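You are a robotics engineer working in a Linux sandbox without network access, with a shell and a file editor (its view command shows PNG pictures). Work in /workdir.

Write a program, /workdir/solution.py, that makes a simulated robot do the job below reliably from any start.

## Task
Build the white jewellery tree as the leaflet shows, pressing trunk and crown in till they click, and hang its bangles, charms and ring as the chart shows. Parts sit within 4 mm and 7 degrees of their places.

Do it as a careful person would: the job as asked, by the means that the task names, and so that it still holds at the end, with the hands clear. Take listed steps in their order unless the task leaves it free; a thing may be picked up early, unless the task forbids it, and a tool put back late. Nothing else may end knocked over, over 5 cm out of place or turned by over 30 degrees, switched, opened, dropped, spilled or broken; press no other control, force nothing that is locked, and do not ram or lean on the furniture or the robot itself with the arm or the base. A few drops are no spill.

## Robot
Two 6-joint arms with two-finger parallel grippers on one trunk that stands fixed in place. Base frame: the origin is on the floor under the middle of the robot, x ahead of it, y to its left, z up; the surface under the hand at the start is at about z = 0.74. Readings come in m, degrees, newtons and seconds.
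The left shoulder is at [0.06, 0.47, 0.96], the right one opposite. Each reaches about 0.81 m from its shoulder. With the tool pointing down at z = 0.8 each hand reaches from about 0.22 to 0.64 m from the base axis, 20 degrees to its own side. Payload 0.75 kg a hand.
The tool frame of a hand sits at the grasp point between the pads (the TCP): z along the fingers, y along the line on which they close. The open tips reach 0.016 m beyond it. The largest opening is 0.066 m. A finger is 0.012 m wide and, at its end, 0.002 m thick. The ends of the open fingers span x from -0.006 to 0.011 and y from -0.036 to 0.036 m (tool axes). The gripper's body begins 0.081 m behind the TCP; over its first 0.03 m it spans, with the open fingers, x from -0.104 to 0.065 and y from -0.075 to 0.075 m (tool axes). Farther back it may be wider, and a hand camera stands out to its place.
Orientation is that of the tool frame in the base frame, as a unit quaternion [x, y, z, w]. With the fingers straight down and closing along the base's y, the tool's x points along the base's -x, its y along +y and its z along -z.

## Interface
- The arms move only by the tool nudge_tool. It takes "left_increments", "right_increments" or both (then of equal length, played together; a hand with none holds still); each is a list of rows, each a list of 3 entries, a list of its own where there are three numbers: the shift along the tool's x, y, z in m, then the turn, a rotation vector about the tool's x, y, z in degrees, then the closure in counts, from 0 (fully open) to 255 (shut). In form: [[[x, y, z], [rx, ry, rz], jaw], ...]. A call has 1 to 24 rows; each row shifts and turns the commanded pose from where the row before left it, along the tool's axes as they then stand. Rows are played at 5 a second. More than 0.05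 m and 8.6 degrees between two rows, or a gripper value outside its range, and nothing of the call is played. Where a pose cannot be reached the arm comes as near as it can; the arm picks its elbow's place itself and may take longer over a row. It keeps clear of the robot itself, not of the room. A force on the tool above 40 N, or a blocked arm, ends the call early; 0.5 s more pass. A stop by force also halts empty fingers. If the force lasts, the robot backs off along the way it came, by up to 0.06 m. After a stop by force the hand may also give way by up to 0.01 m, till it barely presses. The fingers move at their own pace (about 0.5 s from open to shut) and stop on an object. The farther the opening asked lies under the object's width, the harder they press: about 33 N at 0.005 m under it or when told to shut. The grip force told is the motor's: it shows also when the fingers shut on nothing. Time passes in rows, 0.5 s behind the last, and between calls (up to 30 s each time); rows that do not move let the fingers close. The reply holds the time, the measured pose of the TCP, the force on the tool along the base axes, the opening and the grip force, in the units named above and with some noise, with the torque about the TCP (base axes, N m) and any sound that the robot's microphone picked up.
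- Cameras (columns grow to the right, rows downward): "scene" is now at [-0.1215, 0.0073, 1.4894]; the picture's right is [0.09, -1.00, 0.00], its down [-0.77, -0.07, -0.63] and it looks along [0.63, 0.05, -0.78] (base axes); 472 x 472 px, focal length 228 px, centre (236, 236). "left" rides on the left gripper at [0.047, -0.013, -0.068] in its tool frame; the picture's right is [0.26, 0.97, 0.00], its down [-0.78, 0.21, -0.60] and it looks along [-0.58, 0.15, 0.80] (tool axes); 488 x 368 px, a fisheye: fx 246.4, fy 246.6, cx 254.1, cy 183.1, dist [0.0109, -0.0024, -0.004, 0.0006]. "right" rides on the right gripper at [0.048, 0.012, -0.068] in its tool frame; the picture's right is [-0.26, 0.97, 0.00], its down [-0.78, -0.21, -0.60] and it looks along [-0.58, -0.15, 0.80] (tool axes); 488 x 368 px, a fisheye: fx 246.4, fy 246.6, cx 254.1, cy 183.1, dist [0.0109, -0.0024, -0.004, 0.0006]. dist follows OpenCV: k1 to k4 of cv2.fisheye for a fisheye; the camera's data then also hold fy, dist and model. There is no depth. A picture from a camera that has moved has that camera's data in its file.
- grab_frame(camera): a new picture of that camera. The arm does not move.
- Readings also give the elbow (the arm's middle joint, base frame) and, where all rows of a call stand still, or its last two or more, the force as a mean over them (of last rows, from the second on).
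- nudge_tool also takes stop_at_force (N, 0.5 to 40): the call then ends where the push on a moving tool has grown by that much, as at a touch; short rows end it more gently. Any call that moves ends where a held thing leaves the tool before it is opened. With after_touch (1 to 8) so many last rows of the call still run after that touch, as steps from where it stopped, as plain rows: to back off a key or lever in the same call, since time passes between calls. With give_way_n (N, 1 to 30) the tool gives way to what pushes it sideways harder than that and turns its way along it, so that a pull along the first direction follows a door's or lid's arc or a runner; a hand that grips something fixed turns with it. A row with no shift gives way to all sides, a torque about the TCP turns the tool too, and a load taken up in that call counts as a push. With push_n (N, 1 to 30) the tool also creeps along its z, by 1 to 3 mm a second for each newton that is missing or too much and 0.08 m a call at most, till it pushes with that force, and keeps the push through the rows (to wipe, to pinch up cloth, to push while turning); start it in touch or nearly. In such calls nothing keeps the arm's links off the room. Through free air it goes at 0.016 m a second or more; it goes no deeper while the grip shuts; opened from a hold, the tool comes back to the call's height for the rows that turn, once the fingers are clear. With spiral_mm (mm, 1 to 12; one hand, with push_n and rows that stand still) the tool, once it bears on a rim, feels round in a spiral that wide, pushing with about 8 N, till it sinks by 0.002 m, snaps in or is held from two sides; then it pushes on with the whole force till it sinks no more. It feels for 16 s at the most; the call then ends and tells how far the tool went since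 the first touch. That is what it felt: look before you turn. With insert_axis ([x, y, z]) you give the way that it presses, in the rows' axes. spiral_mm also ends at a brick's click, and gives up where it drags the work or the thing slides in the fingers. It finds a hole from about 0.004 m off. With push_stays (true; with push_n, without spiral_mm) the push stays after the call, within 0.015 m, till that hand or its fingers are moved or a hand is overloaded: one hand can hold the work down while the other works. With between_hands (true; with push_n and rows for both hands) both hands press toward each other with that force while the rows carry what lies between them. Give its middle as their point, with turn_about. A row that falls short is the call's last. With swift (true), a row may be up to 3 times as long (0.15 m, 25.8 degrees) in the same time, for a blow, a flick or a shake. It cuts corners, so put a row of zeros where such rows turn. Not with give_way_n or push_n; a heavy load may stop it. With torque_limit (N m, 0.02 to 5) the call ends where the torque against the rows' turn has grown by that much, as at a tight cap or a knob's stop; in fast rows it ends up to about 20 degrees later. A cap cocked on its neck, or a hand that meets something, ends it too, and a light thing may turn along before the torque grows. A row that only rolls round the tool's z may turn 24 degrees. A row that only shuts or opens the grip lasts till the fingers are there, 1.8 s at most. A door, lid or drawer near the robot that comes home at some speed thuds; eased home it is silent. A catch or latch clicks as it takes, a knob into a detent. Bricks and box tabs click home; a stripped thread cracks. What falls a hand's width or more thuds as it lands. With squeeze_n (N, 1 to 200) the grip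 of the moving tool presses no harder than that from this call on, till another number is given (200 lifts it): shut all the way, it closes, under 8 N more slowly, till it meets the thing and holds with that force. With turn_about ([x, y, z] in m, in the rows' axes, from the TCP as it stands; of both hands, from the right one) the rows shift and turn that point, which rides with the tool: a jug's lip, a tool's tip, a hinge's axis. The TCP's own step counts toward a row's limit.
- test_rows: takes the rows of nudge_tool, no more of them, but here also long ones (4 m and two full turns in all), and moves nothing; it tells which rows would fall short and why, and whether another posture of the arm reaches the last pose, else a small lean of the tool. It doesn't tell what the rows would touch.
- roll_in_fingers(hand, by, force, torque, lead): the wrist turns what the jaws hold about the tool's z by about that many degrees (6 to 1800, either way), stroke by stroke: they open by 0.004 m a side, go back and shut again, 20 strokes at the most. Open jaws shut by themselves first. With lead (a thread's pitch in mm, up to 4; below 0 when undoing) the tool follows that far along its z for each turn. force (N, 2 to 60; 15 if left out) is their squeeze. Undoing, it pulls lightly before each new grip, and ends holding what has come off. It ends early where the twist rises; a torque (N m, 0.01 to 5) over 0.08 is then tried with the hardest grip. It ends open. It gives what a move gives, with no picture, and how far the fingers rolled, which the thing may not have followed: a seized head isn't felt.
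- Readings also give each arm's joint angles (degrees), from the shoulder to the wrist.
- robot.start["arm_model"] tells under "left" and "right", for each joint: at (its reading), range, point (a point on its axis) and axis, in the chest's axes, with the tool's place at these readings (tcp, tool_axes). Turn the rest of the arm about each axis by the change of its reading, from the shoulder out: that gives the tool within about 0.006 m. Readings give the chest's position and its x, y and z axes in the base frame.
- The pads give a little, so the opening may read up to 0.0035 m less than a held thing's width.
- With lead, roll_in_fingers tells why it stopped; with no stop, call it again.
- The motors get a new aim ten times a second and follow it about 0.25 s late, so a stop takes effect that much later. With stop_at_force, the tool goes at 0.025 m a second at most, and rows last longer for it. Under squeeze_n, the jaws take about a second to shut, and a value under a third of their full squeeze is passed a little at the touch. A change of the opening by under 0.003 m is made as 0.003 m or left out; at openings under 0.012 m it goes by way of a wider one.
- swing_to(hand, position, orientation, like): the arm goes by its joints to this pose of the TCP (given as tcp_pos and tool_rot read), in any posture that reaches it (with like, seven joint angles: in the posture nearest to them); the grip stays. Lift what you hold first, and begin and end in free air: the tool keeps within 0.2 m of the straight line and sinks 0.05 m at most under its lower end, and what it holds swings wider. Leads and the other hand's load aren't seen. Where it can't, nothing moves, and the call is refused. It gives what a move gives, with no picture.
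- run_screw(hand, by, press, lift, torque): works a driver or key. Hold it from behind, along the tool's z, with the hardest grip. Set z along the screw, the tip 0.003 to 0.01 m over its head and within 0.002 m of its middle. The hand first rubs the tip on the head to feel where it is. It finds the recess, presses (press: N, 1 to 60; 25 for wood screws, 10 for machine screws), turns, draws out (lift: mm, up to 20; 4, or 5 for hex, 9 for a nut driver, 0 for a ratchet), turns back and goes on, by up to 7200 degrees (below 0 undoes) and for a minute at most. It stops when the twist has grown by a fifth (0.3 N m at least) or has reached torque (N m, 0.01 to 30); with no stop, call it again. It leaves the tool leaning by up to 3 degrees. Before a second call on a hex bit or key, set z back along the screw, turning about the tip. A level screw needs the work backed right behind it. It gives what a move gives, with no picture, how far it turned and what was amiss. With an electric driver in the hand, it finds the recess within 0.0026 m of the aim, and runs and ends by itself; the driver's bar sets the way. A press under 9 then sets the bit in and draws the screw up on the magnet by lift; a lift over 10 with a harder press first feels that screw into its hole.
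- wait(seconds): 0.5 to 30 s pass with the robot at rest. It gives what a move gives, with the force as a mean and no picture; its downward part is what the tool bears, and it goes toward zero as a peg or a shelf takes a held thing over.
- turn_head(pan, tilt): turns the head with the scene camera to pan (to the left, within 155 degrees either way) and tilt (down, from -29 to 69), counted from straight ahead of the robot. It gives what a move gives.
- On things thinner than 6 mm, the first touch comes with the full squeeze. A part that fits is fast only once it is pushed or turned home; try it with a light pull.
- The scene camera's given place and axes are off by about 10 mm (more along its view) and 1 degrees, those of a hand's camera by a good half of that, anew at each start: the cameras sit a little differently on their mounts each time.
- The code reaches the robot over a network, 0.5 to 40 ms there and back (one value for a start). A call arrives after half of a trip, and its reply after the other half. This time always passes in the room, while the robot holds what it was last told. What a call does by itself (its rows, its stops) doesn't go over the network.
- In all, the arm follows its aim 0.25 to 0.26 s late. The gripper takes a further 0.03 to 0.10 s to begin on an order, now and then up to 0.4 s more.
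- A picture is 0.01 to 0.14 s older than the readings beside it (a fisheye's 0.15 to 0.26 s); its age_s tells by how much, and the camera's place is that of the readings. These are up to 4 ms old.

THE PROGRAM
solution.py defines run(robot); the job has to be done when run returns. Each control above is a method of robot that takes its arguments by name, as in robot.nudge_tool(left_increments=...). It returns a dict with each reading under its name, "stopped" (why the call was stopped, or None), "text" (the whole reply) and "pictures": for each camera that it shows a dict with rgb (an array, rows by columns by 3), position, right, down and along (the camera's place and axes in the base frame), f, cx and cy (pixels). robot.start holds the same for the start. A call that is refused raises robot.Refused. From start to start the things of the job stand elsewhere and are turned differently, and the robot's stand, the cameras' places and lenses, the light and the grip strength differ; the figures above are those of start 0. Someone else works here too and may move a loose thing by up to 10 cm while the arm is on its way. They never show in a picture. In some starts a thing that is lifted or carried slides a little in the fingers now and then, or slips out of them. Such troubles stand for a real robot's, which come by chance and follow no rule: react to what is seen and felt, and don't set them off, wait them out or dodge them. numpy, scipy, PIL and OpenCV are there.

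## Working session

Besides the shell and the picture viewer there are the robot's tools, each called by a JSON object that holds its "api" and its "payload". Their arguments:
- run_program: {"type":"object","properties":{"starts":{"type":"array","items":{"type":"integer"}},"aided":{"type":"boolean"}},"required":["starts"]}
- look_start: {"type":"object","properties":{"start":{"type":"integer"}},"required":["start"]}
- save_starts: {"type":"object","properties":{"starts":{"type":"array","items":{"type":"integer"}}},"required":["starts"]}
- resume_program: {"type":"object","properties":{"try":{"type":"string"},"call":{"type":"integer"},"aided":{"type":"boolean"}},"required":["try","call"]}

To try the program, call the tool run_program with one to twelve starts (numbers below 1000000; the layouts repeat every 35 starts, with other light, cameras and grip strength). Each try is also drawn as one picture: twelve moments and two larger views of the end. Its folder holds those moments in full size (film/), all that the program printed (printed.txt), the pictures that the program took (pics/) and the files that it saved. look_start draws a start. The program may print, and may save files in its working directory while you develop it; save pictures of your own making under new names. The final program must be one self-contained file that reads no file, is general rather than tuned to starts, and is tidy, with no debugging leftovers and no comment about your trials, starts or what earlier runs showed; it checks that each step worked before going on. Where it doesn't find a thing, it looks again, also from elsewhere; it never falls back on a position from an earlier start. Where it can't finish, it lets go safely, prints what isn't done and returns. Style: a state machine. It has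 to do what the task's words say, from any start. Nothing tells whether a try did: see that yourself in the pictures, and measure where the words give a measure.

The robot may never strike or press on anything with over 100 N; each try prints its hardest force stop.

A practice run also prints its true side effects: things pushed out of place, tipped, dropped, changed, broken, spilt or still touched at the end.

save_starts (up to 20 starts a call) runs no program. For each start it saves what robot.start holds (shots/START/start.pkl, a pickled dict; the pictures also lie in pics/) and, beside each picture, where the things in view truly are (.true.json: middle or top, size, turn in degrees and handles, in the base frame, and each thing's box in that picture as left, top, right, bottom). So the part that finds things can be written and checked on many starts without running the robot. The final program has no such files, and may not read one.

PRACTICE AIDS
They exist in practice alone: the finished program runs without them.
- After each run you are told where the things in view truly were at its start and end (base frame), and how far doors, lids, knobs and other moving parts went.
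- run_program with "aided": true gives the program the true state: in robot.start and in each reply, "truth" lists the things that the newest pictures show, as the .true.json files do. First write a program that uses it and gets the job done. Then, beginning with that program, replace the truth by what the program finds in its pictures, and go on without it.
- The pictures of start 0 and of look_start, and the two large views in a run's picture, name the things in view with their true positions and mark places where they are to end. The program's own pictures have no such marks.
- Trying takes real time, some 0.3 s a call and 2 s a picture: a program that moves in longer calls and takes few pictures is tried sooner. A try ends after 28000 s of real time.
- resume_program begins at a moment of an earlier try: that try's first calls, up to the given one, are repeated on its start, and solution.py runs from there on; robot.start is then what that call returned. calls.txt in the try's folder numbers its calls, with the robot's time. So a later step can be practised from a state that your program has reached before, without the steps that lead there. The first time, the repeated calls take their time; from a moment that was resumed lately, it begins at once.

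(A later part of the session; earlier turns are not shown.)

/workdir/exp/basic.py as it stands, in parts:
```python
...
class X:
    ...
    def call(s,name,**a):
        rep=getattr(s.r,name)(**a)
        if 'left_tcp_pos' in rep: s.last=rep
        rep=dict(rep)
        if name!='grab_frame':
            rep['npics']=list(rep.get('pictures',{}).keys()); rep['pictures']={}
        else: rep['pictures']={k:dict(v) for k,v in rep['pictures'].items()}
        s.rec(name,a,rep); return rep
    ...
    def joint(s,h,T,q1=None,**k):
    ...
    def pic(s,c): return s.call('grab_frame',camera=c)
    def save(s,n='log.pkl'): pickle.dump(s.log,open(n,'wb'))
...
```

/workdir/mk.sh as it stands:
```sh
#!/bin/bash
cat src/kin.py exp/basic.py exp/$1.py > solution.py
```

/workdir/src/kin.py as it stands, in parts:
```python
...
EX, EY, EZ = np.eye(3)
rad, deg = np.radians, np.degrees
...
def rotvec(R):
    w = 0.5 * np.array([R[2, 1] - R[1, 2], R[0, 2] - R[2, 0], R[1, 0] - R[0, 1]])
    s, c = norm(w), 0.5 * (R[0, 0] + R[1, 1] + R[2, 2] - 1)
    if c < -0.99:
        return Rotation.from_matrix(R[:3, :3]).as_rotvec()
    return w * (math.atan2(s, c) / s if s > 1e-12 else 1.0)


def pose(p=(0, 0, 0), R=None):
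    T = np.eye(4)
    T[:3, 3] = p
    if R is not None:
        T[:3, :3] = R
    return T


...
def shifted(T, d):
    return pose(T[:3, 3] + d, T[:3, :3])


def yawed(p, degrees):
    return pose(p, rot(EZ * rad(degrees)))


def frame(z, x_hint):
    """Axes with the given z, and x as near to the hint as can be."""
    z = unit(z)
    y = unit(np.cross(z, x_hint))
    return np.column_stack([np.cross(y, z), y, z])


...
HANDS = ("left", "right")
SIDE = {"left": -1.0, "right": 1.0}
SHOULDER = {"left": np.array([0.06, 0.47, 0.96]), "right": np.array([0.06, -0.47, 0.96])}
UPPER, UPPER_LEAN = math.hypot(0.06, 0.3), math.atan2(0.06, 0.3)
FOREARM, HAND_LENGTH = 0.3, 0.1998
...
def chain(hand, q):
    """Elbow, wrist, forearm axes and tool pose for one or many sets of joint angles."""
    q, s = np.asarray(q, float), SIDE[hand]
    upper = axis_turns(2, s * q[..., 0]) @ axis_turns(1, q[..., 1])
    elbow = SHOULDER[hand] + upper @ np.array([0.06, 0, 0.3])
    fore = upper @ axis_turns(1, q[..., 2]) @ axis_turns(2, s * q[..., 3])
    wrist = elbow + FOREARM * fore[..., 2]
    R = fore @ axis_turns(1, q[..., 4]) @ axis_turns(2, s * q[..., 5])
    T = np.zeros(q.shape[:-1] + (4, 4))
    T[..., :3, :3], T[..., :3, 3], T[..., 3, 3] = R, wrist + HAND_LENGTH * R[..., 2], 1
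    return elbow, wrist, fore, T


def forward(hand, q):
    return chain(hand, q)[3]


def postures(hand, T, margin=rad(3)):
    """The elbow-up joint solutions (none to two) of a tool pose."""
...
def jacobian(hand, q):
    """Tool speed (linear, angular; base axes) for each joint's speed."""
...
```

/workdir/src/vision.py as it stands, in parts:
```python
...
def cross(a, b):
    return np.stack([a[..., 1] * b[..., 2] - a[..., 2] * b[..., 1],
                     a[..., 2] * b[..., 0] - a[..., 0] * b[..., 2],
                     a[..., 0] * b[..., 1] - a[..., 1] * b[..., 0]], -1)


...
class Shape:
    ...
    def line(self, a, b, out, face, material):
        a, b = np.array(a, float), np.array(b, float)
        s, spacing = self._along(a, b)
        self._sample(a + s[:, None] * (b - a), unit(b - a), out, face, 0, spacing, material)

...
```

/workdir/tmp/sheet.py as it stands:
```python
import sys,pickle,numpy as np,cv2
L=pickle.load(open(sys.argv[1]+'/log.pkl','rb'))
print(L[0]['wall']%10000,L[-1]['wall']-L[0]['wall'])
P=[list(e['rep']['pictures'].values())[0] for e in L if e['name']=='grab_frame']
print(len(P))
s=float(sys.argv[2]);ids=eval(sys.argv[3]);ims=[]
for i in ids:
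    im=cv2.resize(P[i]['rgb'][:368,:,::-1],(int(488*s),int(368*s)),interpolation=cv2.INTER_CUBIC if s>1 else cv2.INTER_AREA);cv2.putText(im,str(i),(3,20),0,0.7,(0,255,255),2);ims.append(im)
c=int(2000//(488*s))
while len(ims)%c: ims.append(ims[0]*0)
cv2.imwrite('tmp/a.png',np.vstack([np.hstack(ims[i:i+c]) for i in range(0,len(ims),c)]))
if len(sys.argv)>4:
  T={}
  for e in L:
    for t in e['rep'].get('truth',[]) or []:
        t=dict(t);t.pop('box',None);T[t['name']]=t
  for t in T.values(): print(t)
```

```bash
cd /workdir; sed -i 's/math.hypot(0.06, 0.3), math.atan2(0.06, 0.3)/math.hypot(0.05955, 0.3), math.atan2(0.05955, 0.3)/; s/np.array(\[0.06, 0, 0.3\])/np.array([0.05955, 0, 0.3])/' src/kin.py
cat >> src/kin.py <<'E'


def read_joints(hand, reply):
    """The joint angles that best agree with all the rounded readings of one reply."""
    told = rad(np.array(reply[hand + "_joint angles"], float)[[0, 1, 3, 4, 5, 6]])
    elbow, _, _, T = chain(hand, told)
    J = jacobian(hand, told)
    elbow_slopes = np.zeros((3, 6))
    elbow_slopes[:, :2] = np.cross(J[3:, :2].T, elbow - SHOULDER[hand]).T
    turn = rotvec(Rotation.from_quat(reply[hand + "_tool_rot"]).as_matrix() @ T[:3, :3].T)
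    A = np.vstack([J[:3] / 1.2e-4, J[3:] / 8e-4, elbow_slopes / 5e-5, np.eye(6) / 6e-4])
    b = np.r_[(reply[hand + "_tcp_pos"] - T[:3, 3]) / 1.2e-4, turn / 8e-4,
              (reply[hand + "_elbow"] - elbow) / 5e-5, np.zeros(6)]
    return told + np.linalg.lstsq(A, b, rcond=None)[0]
E
cat > exp/e3.py <<'E'
import sys
def run(robot):
    x=X(robot);sys.stdout=open('out.txt','w');np.set_printoptions(suppress=True,linewidth=170,precision=2)
    for h in HANDS: x.cmd[h][:3,:3]=np.diag([-1.,1,-1])
    try:
        print(robot.test_rows(right_increments=[[[0,0,0],[0,0,0],0],[[-1,0,0],[0,0,0],0]]))
        h='right';x.joint('left',None,rad([-15,-20,95,0,80,0]))
        def go(qs,tag='',**k):
            r=x.line(h,[forward(h,q) for q in qs],**k);q=read_joints(h,r)
            print(tag,'pos',deg(q-q0),'err',deg(q-qs[-1]),r[h+'_contact_force'],r[h+'_ft_torque'])
        q0=postures(h,pose([0.5,0.0,0.95],frame([0.7,0.15,-0.7],EZ)))[0];print(deg(q0))
        x.joint(h,None,q0);go([q0]);go([q0],still=10)
        for j in range(6):
            for a in ([3,3.1,3.2,3.4,3.0,2.5,2,1.5,1,0.5,0,-0.1,-0.2,-0.3,-0.5,-3,0] if j in(1,2) else [3,3.1,3.2,3.0,2.8,2.5,2,1.9,1.8,-3,0]):
                go([q0+rad(a)*np.eye(6)[j]],f'j{j} {a}')
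        go([q0],'wait',still=15)
        for s in (1,-1):
            go([q0+s*rad(3)*np.ones(6)]);go([q0+s*rad(a)*np.ones(6) for a in np.linspace(3,0,12)],'slow%d'%s)
            go([q0+s*rad(3)*np.ones(6)]);go([q0],'fast%d'%s)
    finally: x.save();sys.stdout.flush()
E
./mk.sh e3
```

```text
(no output)
```

{"api": "run_program", "payload": {"starts": [6], "aided": true}}

```text
start 6: the program ran to its end; ended at 88 s after 93 calls; force stops 0; side effects: none; picture: runs/006_start6/film.png
truly, at the start (base frame, m): long bough middle [0.341, 0.331, 0.789], turned 90.0 degrees; purple resin bangle middle [0.575, -0.165, 0.783], turned 0.0 degrees; long bough middle [0.388, 0.331, 0.789], turned 90.0 degrees; teal resin bangle middle [0.575, -0.217, 0.783], turned 0.0 degrees; medium bough middle [0.435, 0.322, 0.789], turned 90.0 degrees; red resin bangle middle [0.575, -0.269, 0.783], turned 0.0 degrees; medium bough middle [0.482, 0.322, 0.789], turned 90.0 degrees; yellow resin bangle middle [0.483, -0.165, 0.783], turned 0.0 degrees; short bough middle [0.528, 0.313, 0.79], turned 90.0 degrees; blue resin bangle middle [0.483, -0.217, 0.783], turned 0.0 degrees; short bough middle [0.575, 0.313, 0.79], turned 90.0 degrees; orange resin bangle middle [0.483, -0.269, 0.783], turned 0.0 degrees; heart hoop charm middle [0.393, -0.25, 0.781], turned 0.0 degrees; square hoop charm middle [0.393, -0.295, 0.781], turned 0.0 degrees; ring spur middle [0.405, 0.214, 0.781], turned 129.0 degrees; green resin ring middle [0.371, -0.367, 0.745], turned -152.0 degrees
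truly, at the end (base frame, m): long bough middle [0.341, 0.331, 0.789], turned 90.0 degrees; purple resin bangle middle [0.575, -0.165, 0.783], turned 0.0 degrees; long bough middle [0.388, 0.331, 0.789], turned 90.0 degrees; teal resin bangle middle [0.575, -0.217, 0.783], turned 0.0 degrees; medium bough middle [0.435, 0.322, 0.789], turned 90.0 degrees; red resin bangle middle [0.575, -0.269, 0.783], turned 0.0 degrees; medium bough middle [0.482, 0.322, 0.789], turned 90.0 degrees; yellow resin bangle middle [0.483, -0.165, 0.783], turned 0.0 degrees; short bough middle [0.528, 0.313, 0.79], turned 90.0 degrees; blue resin bangle middle [0.483, -0.217, 0.783], turned 0.0 degrees; short bough middle [0.575, 0.313, 0.79], turned 90.0 degrees; orange resin bangle middle [0.483, -0.269, 0.783], turned 0.0 degrees; heart hoop charm middle [0.393, -0.25, 0.781], turned 0.0 degrees; square hoop charm middle [0.393, -0.295, 0.781], turned 0.0 degrees; ring spur middle [0.405, 0.214, 0.781], turned 129.0 degrees; long trunk piece middle [0.34, 0.18, 0.804], turned -90.0 degrees
```

```bash
cd /workdir; cat $(ls -d runs/* | tail -1)/out.txt | sed 's/err \[[^]]*\]//2; s/  */ /g' | awk 'NR<6 || NR>82 {print; next} {sub(/err \[[^]]*\]/,""); print}'
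```

```text
{'stopped': None, 'text': 'right hand would fall short: row 2 (row 2: the arm is stretched; short by 0.955 m and 0.0 degrees; no clear posture reaches the last pose from here)', 'right hand would fall short': 'row 2 (row 2: the arm is stretched; short by 0.955 m and 0.0 degrees; no clear posture reaches the last pose from here)', 'truth': [{'name': 'long bough', 'centre': [0.341, 0.331, 0.789], 'size': [0.144, 0.018, 0.08], 'yaw': 90.0, 'tilt': 4, 'foot_top_z': [0.744, 0.833]}, {'name': 'purple resin bangle', 'centre': [0.575, -0.165, 0.783], 'size': [0.065, 0.065, 0.012], 'yaw': 0.0, 'tilt': 90, 'foot_top_z': [0.745, 0.821]}, {'name': 'long bough', 'centre': [0.388, 0.331, 0.789], 'size': [0.144, 0.018, 0.08], 'yaw': 90.0, 'tilt': 4, 'foot_top_z': [0.744, 0.833]}, {'name': 'teal resin bangle', 'centre': [0.575, -0.217, 0.783], 'size': [0.065, 0.065, 0.012], 'yaw': 0.0, 'tilt': 90, 'foot_top_z': [0.745, 0.821]}, {'name': 'medium bough', 'centre': [0.435, 0.322, 0.789], 'size': [0.126, 0.018, 0.08], 'yaw': 90.0, 'tilt': 4, 'foot_top_z': [0.745, 0.833]}, {'name': 'red resin bangle', 'centre': [0.575, -0.269, 0.783], 'size': [0.065, 0.065, 0.012], 'yaw': 0.0, 'tilt': 90, 'foot_top_z': [0.745, 0.821]}, {'name': 'medium bough', 'centre': [0.482, 0.322, 0.789], 'size': [0.126, 0.018, 0.08], 'yaw': 90.0, 'tilt': 4, 'foot_top_z': [0.745, 0.833]}, {'name': 'yellow resin bangle', 'centre': [0.483, -0.165, 0.783], 'size': [0.065, 0.065, 0.012], 'yaw': 0.0, 'tilt': 90, 'foot_top_z': [0.745, 0.821]}, {'name': 'short bough', 'centre': [0.528, 0.313, 0.79], 'size': [0.107, 0.016, 0.08], 'yaw': 90.0, 'tilt': 4, 'foot_top_z': [0.746, 0.833]}, {'name': 'blue resin bangle', 'centre': [0.483, -0.217, 0.783], 'size': [0.065, 0.065, 0.012], 'yaw': 0.0, 'tilt': 90, 'foot_top_z': [0.745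, 0.821]}, {'name': 'short bough', 'centre': [0.575, 0.313, 0.79], 'size': [0.107, 0.016, 0.08], 'yaw': 90.0, 'tilt': 4, 'foot_top_z': [0.746, 0.833]}, {'name': 'orange resin bangle', 'centre': [0.483, -0.269, 0.783], 'size': [0.065, 0.065, 0.012], 'yaw': 0.0, 'tilt': 90, 'foot_top_z': [0.745, 0.821]}, {'name': 'heart hoop charm', 'centre': [0.393, -0.25, 0.781], 'size': [0.032, 0.06, 0.004], 'yaw': 0.0, 'tilt': 90, 'foot_top_z': [0.751, 0.811]}, {'name': 'square hoop charm', 'centre': [0.393, -0.295, 0.781], 'size': [0.032, 0.06, 0.004], 'yaw': 0.0, 'tilt': 90, 'foot_top_z': [0.751, 0.811]}, {'name': 'ring spur', 'centre': [0.405, 0.214, 0.781], 'size': [0.024, 0.024, 0.061], 'yaw': 129.0, 'tilt': 0, 'foot_top_z': [0.751, 0.812]}, {'name': 'green resin ring', 'centre': [0.371, -0.367, 0.745], 'size': [0.025, 0.025, 0.01], 'yaw': -152.0, 'tilt': 0, 'foot_top_z': [0.74, 0.75]}], 'pictures': {}}
[ 55.69 40.18 61.57 -40.41 49.51 -117.41]
 pos [ 0.1 -0.73 -0.33 0.59 0.84 -0.64] err [ 0.1 -0.73 -0.33 0.59 0.84 -0.64] [1.1, 2.5, 2.9] [-0.12, 0.13, -0.15]
 pos [ 0.1 -0.73 -0.17 0.5 0.84 -0.64] err [ 0.1 -0.73 -0.17 0.5 0.84 -0.64] [-0.1, 1.4, 3.1] [-0.07, 0.13, -0.16]
j0 3 pos [ 2.83 0.01 -0.84 0.86 0.97 -1.08] err [-0.17 0.01 -0.84 0.86 0.97 -1.08] [-7.4, -12.6, -1.0] [0.15, -0.12, 0.1]
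j0 3.1 pos [ 2.86 0.13 -1.02 0.89 1.05 -1.13]  [-5.6, -10.0, -0.9] [0.15, -0.09, 0.13]
j0 3.2 pos [ 3.12 0.16 -1.05 0.79 1.14 -0.96]  [-1.8, -3.8, 0.4] [0.13, -0.03, 0.11]
j0 3.0 pos [ 3.13 0.17 -1.03 0.78 1.16 -0.96]  [2.3, 3.5, 2.3] [-0.05, 0.05, -0.05]
j0 2.8 pos [ 3.12 0.16 -0.95 0.81 1.16 -0.95]  [2.8, 5.2, 2.2] [-0.15, 0.09, -0.12]
j0 2.5 pos [ 2.74 0.12 -0.63 0.76 0.81 -1.06]  [3.8, 5.4, 2.5] [-0.2, 0.03, -0.12]
j0 2 pos [ 2.26 0.12 -0.24 0.66 0.65 -0.87]  [4.2, 7.1, 2.0] [-0.15, 0.13, -0.09]
j0 1.9 pos [ 2.2 0.12 -0.23 0.64 0.79 -0.85]  [-0.1, -0.6, 0.6] [0.17, -0.03, 0.12]
j0 1.8 pos [ 1.97 0.12 -0.21 0.78 0.66 -0.9 ]  [-0.5, -1.9, -0.2] [0.09, -0.03, 0.09]
j0 -3 pos [-2.71 0.01 0.09 0.63 0.7 -0.65]  [4.1, 5.5, 1.5] [-0.04, -0.01, 0.01]
j0 0 pos [ 0.05 0.02 0.99 0.26 0.57 -0.19]  [5.5, 8.9, 0.6] [-0.13, 0.11, -0.17]
j1 3 pos [ 0.1 1.9 0.87 0.44 0.51 -0.45]  [-7.8, -10.5, -0.6] [0.05, -0.09, 0.05]
j1 3.1 pos [ 0.1 2.02 0.78 0.41 0.52 -0.38]  [-2.7, -5.7, 1.0] [-0.11, 0.08, -0.06]
j1 3.2 pos [ 0.07 2.28 0.7 0.43 0.51 -0.37]  [-6.0, -7.8, 0.9] [-0.09, 0.07, -0.11]
j1 3.4 pos [ 0.15 2.6 0.47 0.56 0.66 -0.54]  [-8.0, -12.4, -0.6] [0.1, -0.11, 0.1]
j1 3.0 pos [ 0.12 2.72 -0.21 0.79 0.82 -0.86]  [-7.2, -10.8, -0.2] [0.14, -0.09, 0.12]
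j1 2.5 pos [ 0.12 2.72 -0.27 0.69 0.92 -0.93]  [0.9, 2.0, 0.8] [0.01, 0.02, 0.03]
j1 2 pos [ 0.13 2.72 -0.26 0.29 0.97 -0.46]  [2.7, 4.1, -0.2] [-0.09, 0.13, -0.11]
j1 1.5 pos [ 0.13 2.71 -0.26 0.61 0.77 -0.83]  [3.7, 5.8, -1.2] [-0.16, 0.02, -0.1]
j1 1 pos [ 0.13 2.71 -0.27 0.59 0.84 -0.77]  [1.8, 3.6, -3.6] [0.15, -0.09, 0.12]
j1 0.5 pos [ 0.13 2.6 -0.26 0.39 0.86 -0.57]  [5.8, 6.9, -2.2] [0.04, 0.05, -0.03]
j1 0 pos [ 0.07 1.88 -0.19 0.36 0.76 -0.57]  [7.8, 11.7, -1.5] [-0.14, 0.04, -0.12]
j1 -0.1 pos [ 0.06 1.65 -0.08 0.43 0.8 -0.47]  [3.6, 5.8, -2.6] [-0.06, -0.04, -0.04]
j1 -0.2 pos [ 0.12 1.6 -0.06 0.41 0.82 -0.48]  [3.8, 4.5, -2.6] [0.03, -0.03, 0.02]
j1 -0.3 pos [ 0.12 1.6 -0.1 0.59 0.94 -0.74]  [-0.2, 1.6, -4.2] [0.15, -0.11, 0.12]
j1 -0.5 pos [ 0.11 1.6 -0.62 0.77 1.33 -1.17]  [1.6, 2.0, -3.2] [0.04, 0.06, -0.01]
j1 -3 pos [ 0.05 -0.96 -0.64 0.84 1.28 -1.11]  [3.8, 8.3, -2.3] [-0.1, 0.09, -0.04]
j1 0 pos [ 0.09 -0.29 -0.77 0.81 1.14 -1.27]  [-5.4, -7.3, 0.0] [-0.1, 0.01, -0.05]
j2 3 pos [ 0.09 -0.13 1.75 0.7 1.13 -1.06]  [1.6, 2.1, 2.7] [-0.06, 0.12, -0.03]
j2 3.1 pos [ 0.08 -0.13 2.35 0.6 0.98 -0.86]  [2.3, 4.4, 2.7] [-0.13, 0.12, -0.13]
j2 3.2 pos [ 0.08 -0.13 2.57 0.58 0.85 -0.87]  [3.3, 4.9, 2.7] [-0.09, 0.13, -0.12]
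j2 3.4 pos [ 0.07 -0.13 2.73 0.74 0.82 -0.96]  [-2.7, -2.6, 0.6] [0.14, -0.1, 0.13]
j2 3.0 pos [ 0.07 -0.13 2.76 0.73 0.76 -0.96]  [-0.4, 0.7, 0.7] [-0.06, 0.05, -0.1]
j2 2.5 pos [ 0.07 -0.13 2.73 0.71 0.96 -0.95]  [-2.8, -4.2, 0.2] [-0.03, 0.04, -0.05]
j2 2 pos [ 0.07 -0.11 2.43 0.52 0.74 -0.75]  [-3.8, -6.0, -0.6] [0.01, 0.07, -0.01]
j2 1.5 pos [ 0.08 -0.11 1.74 0.52 0.88 -0.75]  [-5.8, -9.0, -1.9] [0.13, -0.09, 0.08]
j2 1 pos [ 0.08 -0.12 0.75 0.52 1.04 -0.79]  [-6.2, -10.5, -1.5] [0.13, -0.07, 0.13]
j2 0.5 pos [ 0.08 -0.11 0.23 0.72 1.16 -0.98]  [-4.8, -7.1, -0.7] [-0.14, 0.0, -0.08]
j2 0 pos [ 0.04 0.02 -0.55 0.75 1.21 -0.89]  [-5.5, -7.6, 0.5] [-0.14, 0.08, -0.13]
j2 -0.1 pos [ 0.04 0.02 -0.63 0.75 1.19 -0.89]  [-6.6, -10.8, -1.3] [0.08, -0.01, 0.02]
j2 -0.2 pos [ 0.03 0.03 -0.68 0.74 1.21 -0.9 ]  [-3.6, -7.6, -1.1] [0.04, -0.04, 0.06]
j2 -0.3 pos [ 0.03 0.03 -0.92 0.84 1.21 -1.15]  [-9.0, -11.4, -2.1] [0.15, -0.1, 0.14]
j2 -0.5 pos [ 0.03 0.03 -1.27 0.94 1.32 -1.28]  [-4.5, -7.1, 0.4] [0.03, -0.02, 0.03]
j2 -3 pos [ 0.01 0.04 -3.37 0.94 1.23 -1.25]  [-7.9, -10.4, -1.5] [-0.04, 0.03, -0.01]
j2 0 pos [ 0.01 0.04 -1.15 0.83 1.12 -1.2 ]  [1.9, 4.3, 2.2] [-0.14, 0.11, -0.15]
j3 3 pos [-0.08 -0.04 -0.9 3.88 1.03 -1.28]  [-3.3, -5.2, -1.5] [0.08, -0.14, 0.1]
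j3 3.1 pos [-0.08 -0.03 -0.92 4. 1.06 -1.3 ]  [-1.5, -2.1, 1.0] [0.0, -0.04, 0.0]
j3 3.2 pos [-0.08 -0.04 -0.87 3.98 1.07 -1.27]  [1.2, 3.7, 2.2] [-0.08, 0.07, -0.06]
j3 3.0 pos [-0.01 0.07 -0.97 3.9 1.13 -1.25]  [2.5, 5.2, 1.7] [-0.07, 0.1, -0.06]
j3 2.8 pos [-0.01 0.07 -0.95 3.93 1.13 -1.25]  [1.9, 3.2, 2.7] [-0.07, 0.07, -0.07]
j3 2.5 pos [ 0. 0.17 -1.04 3.77 1.17 -1.27]  [-1.7, -4.4, 1.0] [0.16, -0.03, 0.1]
j3 2 pos [ 0.01 0.17 -0.98 2.88 1.15 -0.86]  [3.3, 4.2, 2.2] [-0.12, 0.15, -0.11]
j3 1.9 pos [ 0. 0.17 -0.97 2.89 1.16 -1.14]  [1.2, 3.2, 2.2] [-0.09, 0.14, -0.17]
j3 1.8 pos [-0. 0.17 -0.93 2.9 0.98 -1.26]  [2.1, 3.7, 2.3] [-0.11, 0.09, -0.11]
j3 -3 pos [-0.01 0.17 -0.9 -1.83 0.98 -1.04]  [2.1, 1.9, 2.1] [-0.12, 0.14, -0.16]
j3 0 pos [-0. 0.18 -0.79 0.28 0.97 -0.81]  [2.9, 4.9, 2.6] [-0.13, -0.03, -0.05]
j4 3 pos [-0.01 0.17 -0.78 0.76 3.59 -1.13]  [0.7, -1.1, 0.0] [0.11, -0.11, 0.09]
j4 3.1 pos [-0.01 0.18 -0.39 0.76 3.65 -1.14]  [5.4, 6.7, 2.3] [-0.05, 0.04, -0.09]
j4 3.2 pos [ 0. 0.18 -0.4 0.77 3.94 -0.84]  [-1.1, -1.9, -1.2] [0.19, 0.0, 0.11]
j4 3.0 pos [-0. 0.18 -0.43 0.78 3.96 -0.85]  [-0.7, -1.7, -0.9] [0.13, -0.01, 0.13]
j4 2.8 pos [ 0. 0.18 -0.36 0.46 3.78 -0.86]  [4.8, 5.9, 1.0] [-0.18, 0.16, -0.13]
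j4 2.5 pos [ 0. 0.18 -0.31 0.37 3.65 -0.86]  [-2.0, -3.4, 0.3] [-0.05, 0.03, -0.08]
j4 2 pos [ 0.01 0.18 -0.32 0.46 3.06 -0.64]  [2.1, 3.9, 2.8] [-0.1, 0.12, -0.11]
j4 1.9 pos [ 0.01 0.18 -0.27 0.29 2.74 -0.44]  [2.3, 3.2, 0.5] [-0.06, 0.07, -0.08]
j4 1.8 pos [ 0.02 0.18 -0.27 0.29 2.74 -0.54]  [-5.4, -7.7, -1.4] [0.06, -0.07, 0.08]
j4 -3 pos [ 0.01 0.18 -0.26 0.7 -2.05 -0.72]  [1.8, 3.4, 1.2] [-0.2, 0.0, -0.1]
j4 0 pos [ 0.02 0.18 -0.24 0.78 0.47 -1.06]  [1.1, 0.8, 0.3] [0.13, -0.04, 0.09]
j5 3 pos [ 0. 0.17 -0.26 0.66 0.8 1.95]  [-2.2, -4.7, -0.3] [0.04, -0.01, 0.06]
j5 3.1 pos [ 0. 0.18 -0.32 0.66 0.88 1.94]  [-5.8, -10.6, -1.5] [0.11, -0.08, 0.16]
j5 3.2 pos [ 0. 0.17 -0.34 0.66 0.88 1.94]  [-6.6, -8.6, -1.9] [0.13, -0.09, 0.11]
j5 3.0 pos [ 0.01 0.18 -0.35 0.64 0.87 2. ]  [0.8, -0.2, 0.4] [0.05, 0.0, 0.03]
j5 2.8 pos [ 0.01 0.18 -0.35 0.64 0.88 2.01]  [-0.3, 1.1, 0.1] [0.05, 0.01, 0.04]
j5 2.5 pos [ 0. 0.18 -0.35 0.88 0.87 1.56]  [-2.1, -3.1, -0.4] [-0.11, -0.02, -0.09]
j5 2 pos [ 0. 0.18 -0.35 0.57 0.85 1.35]  [-0.5, 0.5, 0.5] [-0.01, 0.05, -0.13]
j5 1.9 pos [ 0.01 0.18 -0.33 0.45 0.84 1.32]  [-0.3, -1.7, 1.1] [0.01, 0.07, -0.02]
j5 1.8 pos [ 0.02 0.19 -0.37 0.46 0.85 1.32]  [-1.4, -1.5, -0.1] [0.01, 0.1, -0.07]
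j5 -3 pos [ 0.01 0.19 -0.34 0.45 0.56 -3.37]  [0.4, -0.3, 1.6] [0.04, -0.03, 0.02]
j5 0 pos [ 0.02 0.19 -0.29 0.27 0.64 -0.55]  [2.5, 2.4, 1.0] [0.03, 0.03, 0.02]
wait pos [ 0.03 0.19 -0.19 0.24 0.64 -0.42] err [ 0.03 0.19 -0.19 0.24 0.64 -0.42] [1.6, 1.8, 1.4] [0.08, 0.0, 0.05]
 pos [2.9 2.07 3.02 3.06 3.19 2.47] err [-0.1 -0.93 0.02 0.06 0.19 -0.53] [0.7, 1.7, 2.5] [0.11, -0.11, 0.15]
slow1 pos [ 0.14 2.04 -0.07 0.91 1.19 -0.97] err [ 0.14 2.04 -0.07 0.91 1.19 -0.97] [1.0, 1.8, -4.6] [-0.13, 0.12, -0.11]
 pos [2.69 2.31 1.97 3.38 3.78 1.68] err [-0.31 -0.69 -1.03 0.38 0.78 -1.32] [1.3, 2.0, 2.7] [0.08, -0.09, 0.12]
fast1 pos [ 0.11 2.01 -0.47 1.21 1.92 -1.16] err [ 0.11 2.01 -0.47 1.21 1.92 -1.16] [0.0, 1.4, -4.5] [-0.1, 0.14, -0.18]
 pos [-3.05 -1.82 -2.09 -1.59 -1.99 -4.16] err [-0.05 1.18 0.91 1.41 1.01 -1.16] [-0.2, 0.7, -3.3] [-0.14, 0.16, -0.14]
slow-1 pos [-0.24 -0.43 -0.97 0.66 0.7 -0.98] err [-0.24 -0.43 -0.97 0.66 0.7 -0.98] [-0.3, -1.1, 1.5] [0.07, -0.14, 0.16]
 pos [-2.95 -0.78 -3.08 -1.55 -1.83 -4.09] err [ 0.05 2.22 -0.08 1.45 1.17 -1.09] [-0.3, 1.1, -4.6] [-0.08, 0.19, -0.18]
fast-1 pos [-0.05 -0.5 -1.19 0.85 0.88 -1.38] err [-0.05 -0.5 -1.19 0.85 0.88 -1.38] [1.3, 1.7, 2.9] [0.08, -0.11, 0.14]
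```

```bash
cd /workdir
cat > exp/e4.py <<'E'
import sys
def aim(p,az,pitch,up=False):
    z=np.array([np.cos(rad(az))*np.cos(rad(pitch)),np.sin(rad(az))*np.cos(rad(pitch)),-np.sin(rad(pitch))])
    return pose(p,frame(z,(1 if up else -1)*(EZ+[np.cos(rad(az)),np.sin(rad(az)),0])))
def run(robot):
    x=X(robot);sys.stdout=open('out.txt','w');park=rad([-15,-20,95,0,80,0])
    y=[t for t in robot.start['truth'] if t['name'].startswith('yellow')][0]['centre']
    def visit(h,T,lift=0.1):
        if not postures(h,T) or not postures(h,shifted(T,[0,0,lift])): print('skip',T[:3,3]);return
        x.joint(h,shifted(T,[0,0,lift]));x.line(h,[T],still=2);x.pic(h);x.line(h,[shifted(T,[0,0,lift])])
    try:
        for h in HANDS: x.joint(h,None,park)
        x.pic('scene')
        if y[0]>0.5:
            L={'left':[((.32,.24,.83),-10,50),((.33,.2,.87),10,55),((.4,.24,.88),-10,60),((.46,.24,.88),-10,55),((.52,.24,.88),-15,55),((.45,.36,.84),-70,50),((.32,.1,.84),-20,50),((.32,.0,.85),-30,50),((.46,.1,.89),-80,60),((.55,.1,.86),-20,50)],
               'right':[((.32,-.26,.84),0,45),((.32,-.3,.84),25,50),((.32,-.16,.84),20,50),((.32,-.06,.85),25,50),((.43,-.47,.82),70,55),((.5,-.46,.83),80,55),((.37,-.37,.83),10,55),((.55,-.16,.83),20,55),((.55,-.1,.83),60,50)]}
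        else:
            L={'left':[((.31,.15,.83),-50,90),((.31,.17,.82),-90,75),((.33,.13,.85),-140,85),((.3,.05,.83),-60,85),((.3,.07,.83),-90,75),((.39,.08,.83),-50,85),((.4,.1,.83),-90,70),((.36,.07,.83),-20,75),((.55,.13,.83),-35,55),((.57,.13,.84),-35,70),((.56,.1,.84),-10,60)],
               'right':[((.34,-.25,.85),40,90),((.33,-.3,.83),90,75),((.3,-.23,.84),0,80),((.36,-.25,.86),140,85),((.3,-.02,.83),80,75),((.38,.02,.83),50,70),((.33,-.44,.79),0,85),((.3,-.45,.79),0,70)]}
        for h in HANDS:
            for a in L[h]: visit(h,aim(*a))
            x.joint(h,aim((.42,-.47*SIDE[h],.92),0,100),still=2)
            for j in (0,50,100,150,200,255,0):
                x.jaw[h]=j;r=x.line(h,[x.cmd[h]],still=4);x.pic(h)
            x.joint(h,None,park)
        x.joint('left',aim((.42,.1,1.02),-70,40),still=2)
        for r in (0,90,170):
            x.joint('right',aim((.47,-.08,1.02),10,30)@yawed((0,0,0),r),still=2);x.pic('left');x.pic('scene')
        for i in range(12):
            r=x.call('wait',seconds=0.5);print(r['right_tcp_pos'],r['left_tcp_pos'])
    finally: x.save();sys.stdout.flush()
E
./mk.sh e4
```

```text
(no output)
```

{"api": "run_program", "payload": {"starts": [13,9], "aided": true}}

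```text
start 13: the program ran to its end; ended at 216 s after 141 calls; force stops 0; side effects: none; picture: runs/007_start13/film.png
truly, at the start (base frame, m): long bough middle [0.391, 0.231, 0.789], turned 90.0 degrees; purple resin bangle middle [0.625, -0.265, 0.783], turned 0.0 degrees; long bough middle [0.438, 0.231, 0.789], turned 90.0 degrees; teal resin bangle middle [0.625, -0.317, 0.783], turned 0.0 degrees; medium bough middle [0.485, 0.222, 0.789], turned 90.0 degrees; red resin bangle middle [0.625, -0.369, 0.783], turned 0.0 degrees; medium bough middle [0.532, 0.222, 0.789], turned 90.0 degrees; yellow resin bangle middle [0.533, -0.265, 0.783], turned 0.0 degrees; short bough middle [0.578, 0.213, 0.79], turned 90.0 degrees; blue resin bangle middle [0.533, -0.317, 0.783], turned 0.0 degrees; short bough middle [0.625, 0.213, 0.79], turned 90.0 degrees; orange resin bangle middle [0.533, -0.369, 0.783], turned 0.0 degrees; heart hoop charm middle [0.443, -0.35, 0.781], turned 0.0 degrees; square hoop charm middle [0.443, -0.395, 0.781], turned 0.0 degrees; green resin ring middle [0.632, -0.149, 0.756], turned -97.0 degrees; long trunk piece middle [0.39, 0.08, 0.804], turned -90.0 degrees
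truly, at the end (base frame, m): long bough middle [0.391, 0.231, 0.789], turned 90.0 degrees; purple resin bangle middle [0.625, -0.265, 0.783], turned 0.0 degrees; long bough middle [0.438, 0.231, 0.789], turned 90.0 degrees; teal resin bangle middle [0.625, -0.317, 0.783], turned 0.0 degrees; medium bough middle [0.485, 0.222, 0.789], turned 90.0 degrees; red resin bangle middle [0.625, -0.369, 0.783], turned 0.0 degrees; medium bough middle [0.532, 0.222, 0.789], turned 90.0 degrees; yellow resin bangle middle [0.533, -0.265, 0.783], turned 0.0 degrees; short bough middle [0.578, 0.213, 0.79], turned 90.0 degrees; blue resin bangle middle [0.533, -0.317, 0.783], turned 0.0 degrees; short bough middle [0.625, 0.213, 0.79], turned 90.0 degrees; orange resin bangle middle [0.533, -0.369, 0.783], turned 0.0 degrees; heart hoop charm middle [0.443, -0.35, 0.781], turned 0.0 degrees; square hoop charm middle [0.443, -0.395, 0.781], turned 0.0 degrees; ring spur middle [0.683, 0.151, 0.77], turned 174.0 degrees; green resin ring middle [0.632, -0.149, 0.756], turned -97.0 degrees

start 9: the program ran to its end; ended at 211 s after 139 calls; force stops 0; side effects: none; picture: runs/007_start9/film.png
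truly, at the start (base frame, m): long bough middle [0.341, 0.281, 0.789], turned 90.0 degrees; purple resin bangle middle [0.575, -0.215, 0.783], turned 0.0 degrees; long bough middle [0.388, 0.281, 0.789], turned 90.0 degrees; teal resin bangle middle [0.575, -0.267, 0.783], turned 0.0 degrees; medium bough middle [0.435, 0.272, 0.789], turned 90.0 degrees; red resin bangle middle [0.575, -0.319, 0.783], turned 0.0 degrees; medium bough middle [0.482, 0.272, 0.789], turned 90.0 degrees; yellow resin bangle middle [0.483, -0.215, 0.783], turned 0.0 degrees; short bough middle [0.528, 0.263, 0.79], turned 90.0 degrees; blue resin bangle middle [0.483, -0.267, 0.783], turned 0.0 degrees; short bough middle [0.575, 0.263, 0.79], turned 90.0 degrees; orange resin bangle middle [0.483, -0.319, 0.783], turned 0.0 degrees; heart hoop charm middle [0.393, -0.3, 0.781], turned 0.0 degrees; square hoop charm middle [0.393, -0.345, 0.781], turned 0.0 degrees; ring spur middle [0.614, 0.095, 0.77], turned 90.0 degrees; green resin ring middle [0.335, -0.457, 0.745], turned -153.0 degrees
truly, at the end (base frame, m): long bough middle [0.341, 0.281, 0.789], turned 90.0 degrees; purple resin bangle middle [0.575, -0.215, 0.783], turned 0.0 degrees; long bough middle [0.388, 0.281, 0.789], turned 90.0 degrees; teal resin bangle middle [0.575, -0.267, 0.783], turned 0.0 degrees; medium bough middle [0.435, 0.272, 0.789], turned 90.0 degrees; red resin bangle middle [0.575, -0.319, 0.783], turned 0.0 degrees; medium bough middle [0.482, 0.272, 0.789], turned 90.0 degrees; yellow resin bangle middle [0.483, -0.215, 0.783], turned 0.0 degrees; short bough middle [0.528, 0.263, 0.79], turned 90.0 degrees; blue resin bangle middle [0.483, -0.267, 0.783], turned 0.0 degrees; short bough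 middle [0.575, 0.263, 0.79], turned 90.0 degrees; orange resin bangle middle [0.483, -0.319, 0.783], turned 0.0 degrees; heart hoop charm middle [0.393, -0.3, 0.781], turned 0.0 degrees; square hoop charm middle [0.393, -0.345, 0.781], turned 0.0 degrees; ring spur middle [0.614, 0.095, 0.77], turned 90.0 degrees; green resin ring middle [0.335, -0.457, 0.745], turned -153.0 degrees
```

```bash
cd /workdir; cat runs/007_start13/out.txt; grep -v '^\[' runs/007_start9/out.txt; python3 tmp/sheet.py runs/007_start13 1.36 '[0,4,6,10,14,15]'; cp tmp/a.png tmp/b.png;  python3 tmp/sheet.py runs/007_start9 1.36 '[0,3,5,8,18,24]' 1 | grep -E 'trunk|crown|base|spur'
```

```text
[0.4702, -0.0805, 1.0234] [0.4196, 0.1003, 1.0236]
[0.4702, -0.0805, 1.0233] [0.4196, 0.1003, 1.0235]
[0.4702, -0.0805, 1.0232] [0.4196, 0.1002, 1.0234]
[0.4701, -0.0805, 1.0231] [0.4196, 0.1002, 1.0233]
[0.47, -0.0805, 1.0233] [0.4196, 0.1002, 1.0232]
[0.47, -0.0805, 1.0232] [0.4196, 0.1002, 1.0231]
[0.47, -0.0805, 1.0231] [0.4196, 0.1002, 1.0231]
[0.47, -0.0804, 1.023] [0.4196, 0.1003, 1.0228]
[0.47, -0.0804, 1.0229] [0.4196, 0.1002, 1.0227]
[0.47, -0.0804, 1.0228] [0.4196, 0.1002, 1.0226]
[0.47, -0.0804, 1.0228] [0.4196, 0.1002, 1.0226]
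[0.4702, -0.0804, 1.0228] [0.4196, 0.1002, 1.0225]
4581.223979949951 148.1500825881958
40
{'name': 'ring spur', 'centre': [0.614, 0.095, 0.77], 'size': [0.024, 0.024, 0.061], 'yaw': 90.0, 'tilt': 20, 'foot_top_z': [0.736, 0.803]}
{'name': 'long trunk piece', 'centre': [0.277, 0.148, 0.752], 'size': [0.086, 0.048, 0.105], 'yaw': 179.0, 'tilt': 89, 'foot_top_z': [0.705, 0.798]}
{'name': 'medium trunk piece', 'centre': [0.262, 0.035, 0.752], 'size': [0.085, 0.05, 0.09], 'yaw': 148.0, 'tilt': 85, 'foot_top_z': [0.712, 0.791]}
{'name': 'short trunk piece', 'centre': [0.387, 0.077, 0.76], 'size': [0.087, 0.045, 0.075], 'yaw': -48.0, 'tilt': 90, 'foot_top_z': [0.722, 0.798]}
{'name': 'tree crown', 'centre': [0.318, -0.215, 0.764], 'size': [0.139, 0.089, 0.13], 'yaw': 175.0, 'tilt': 85, 'foot_top_z': [0.7, 0.828]}
```

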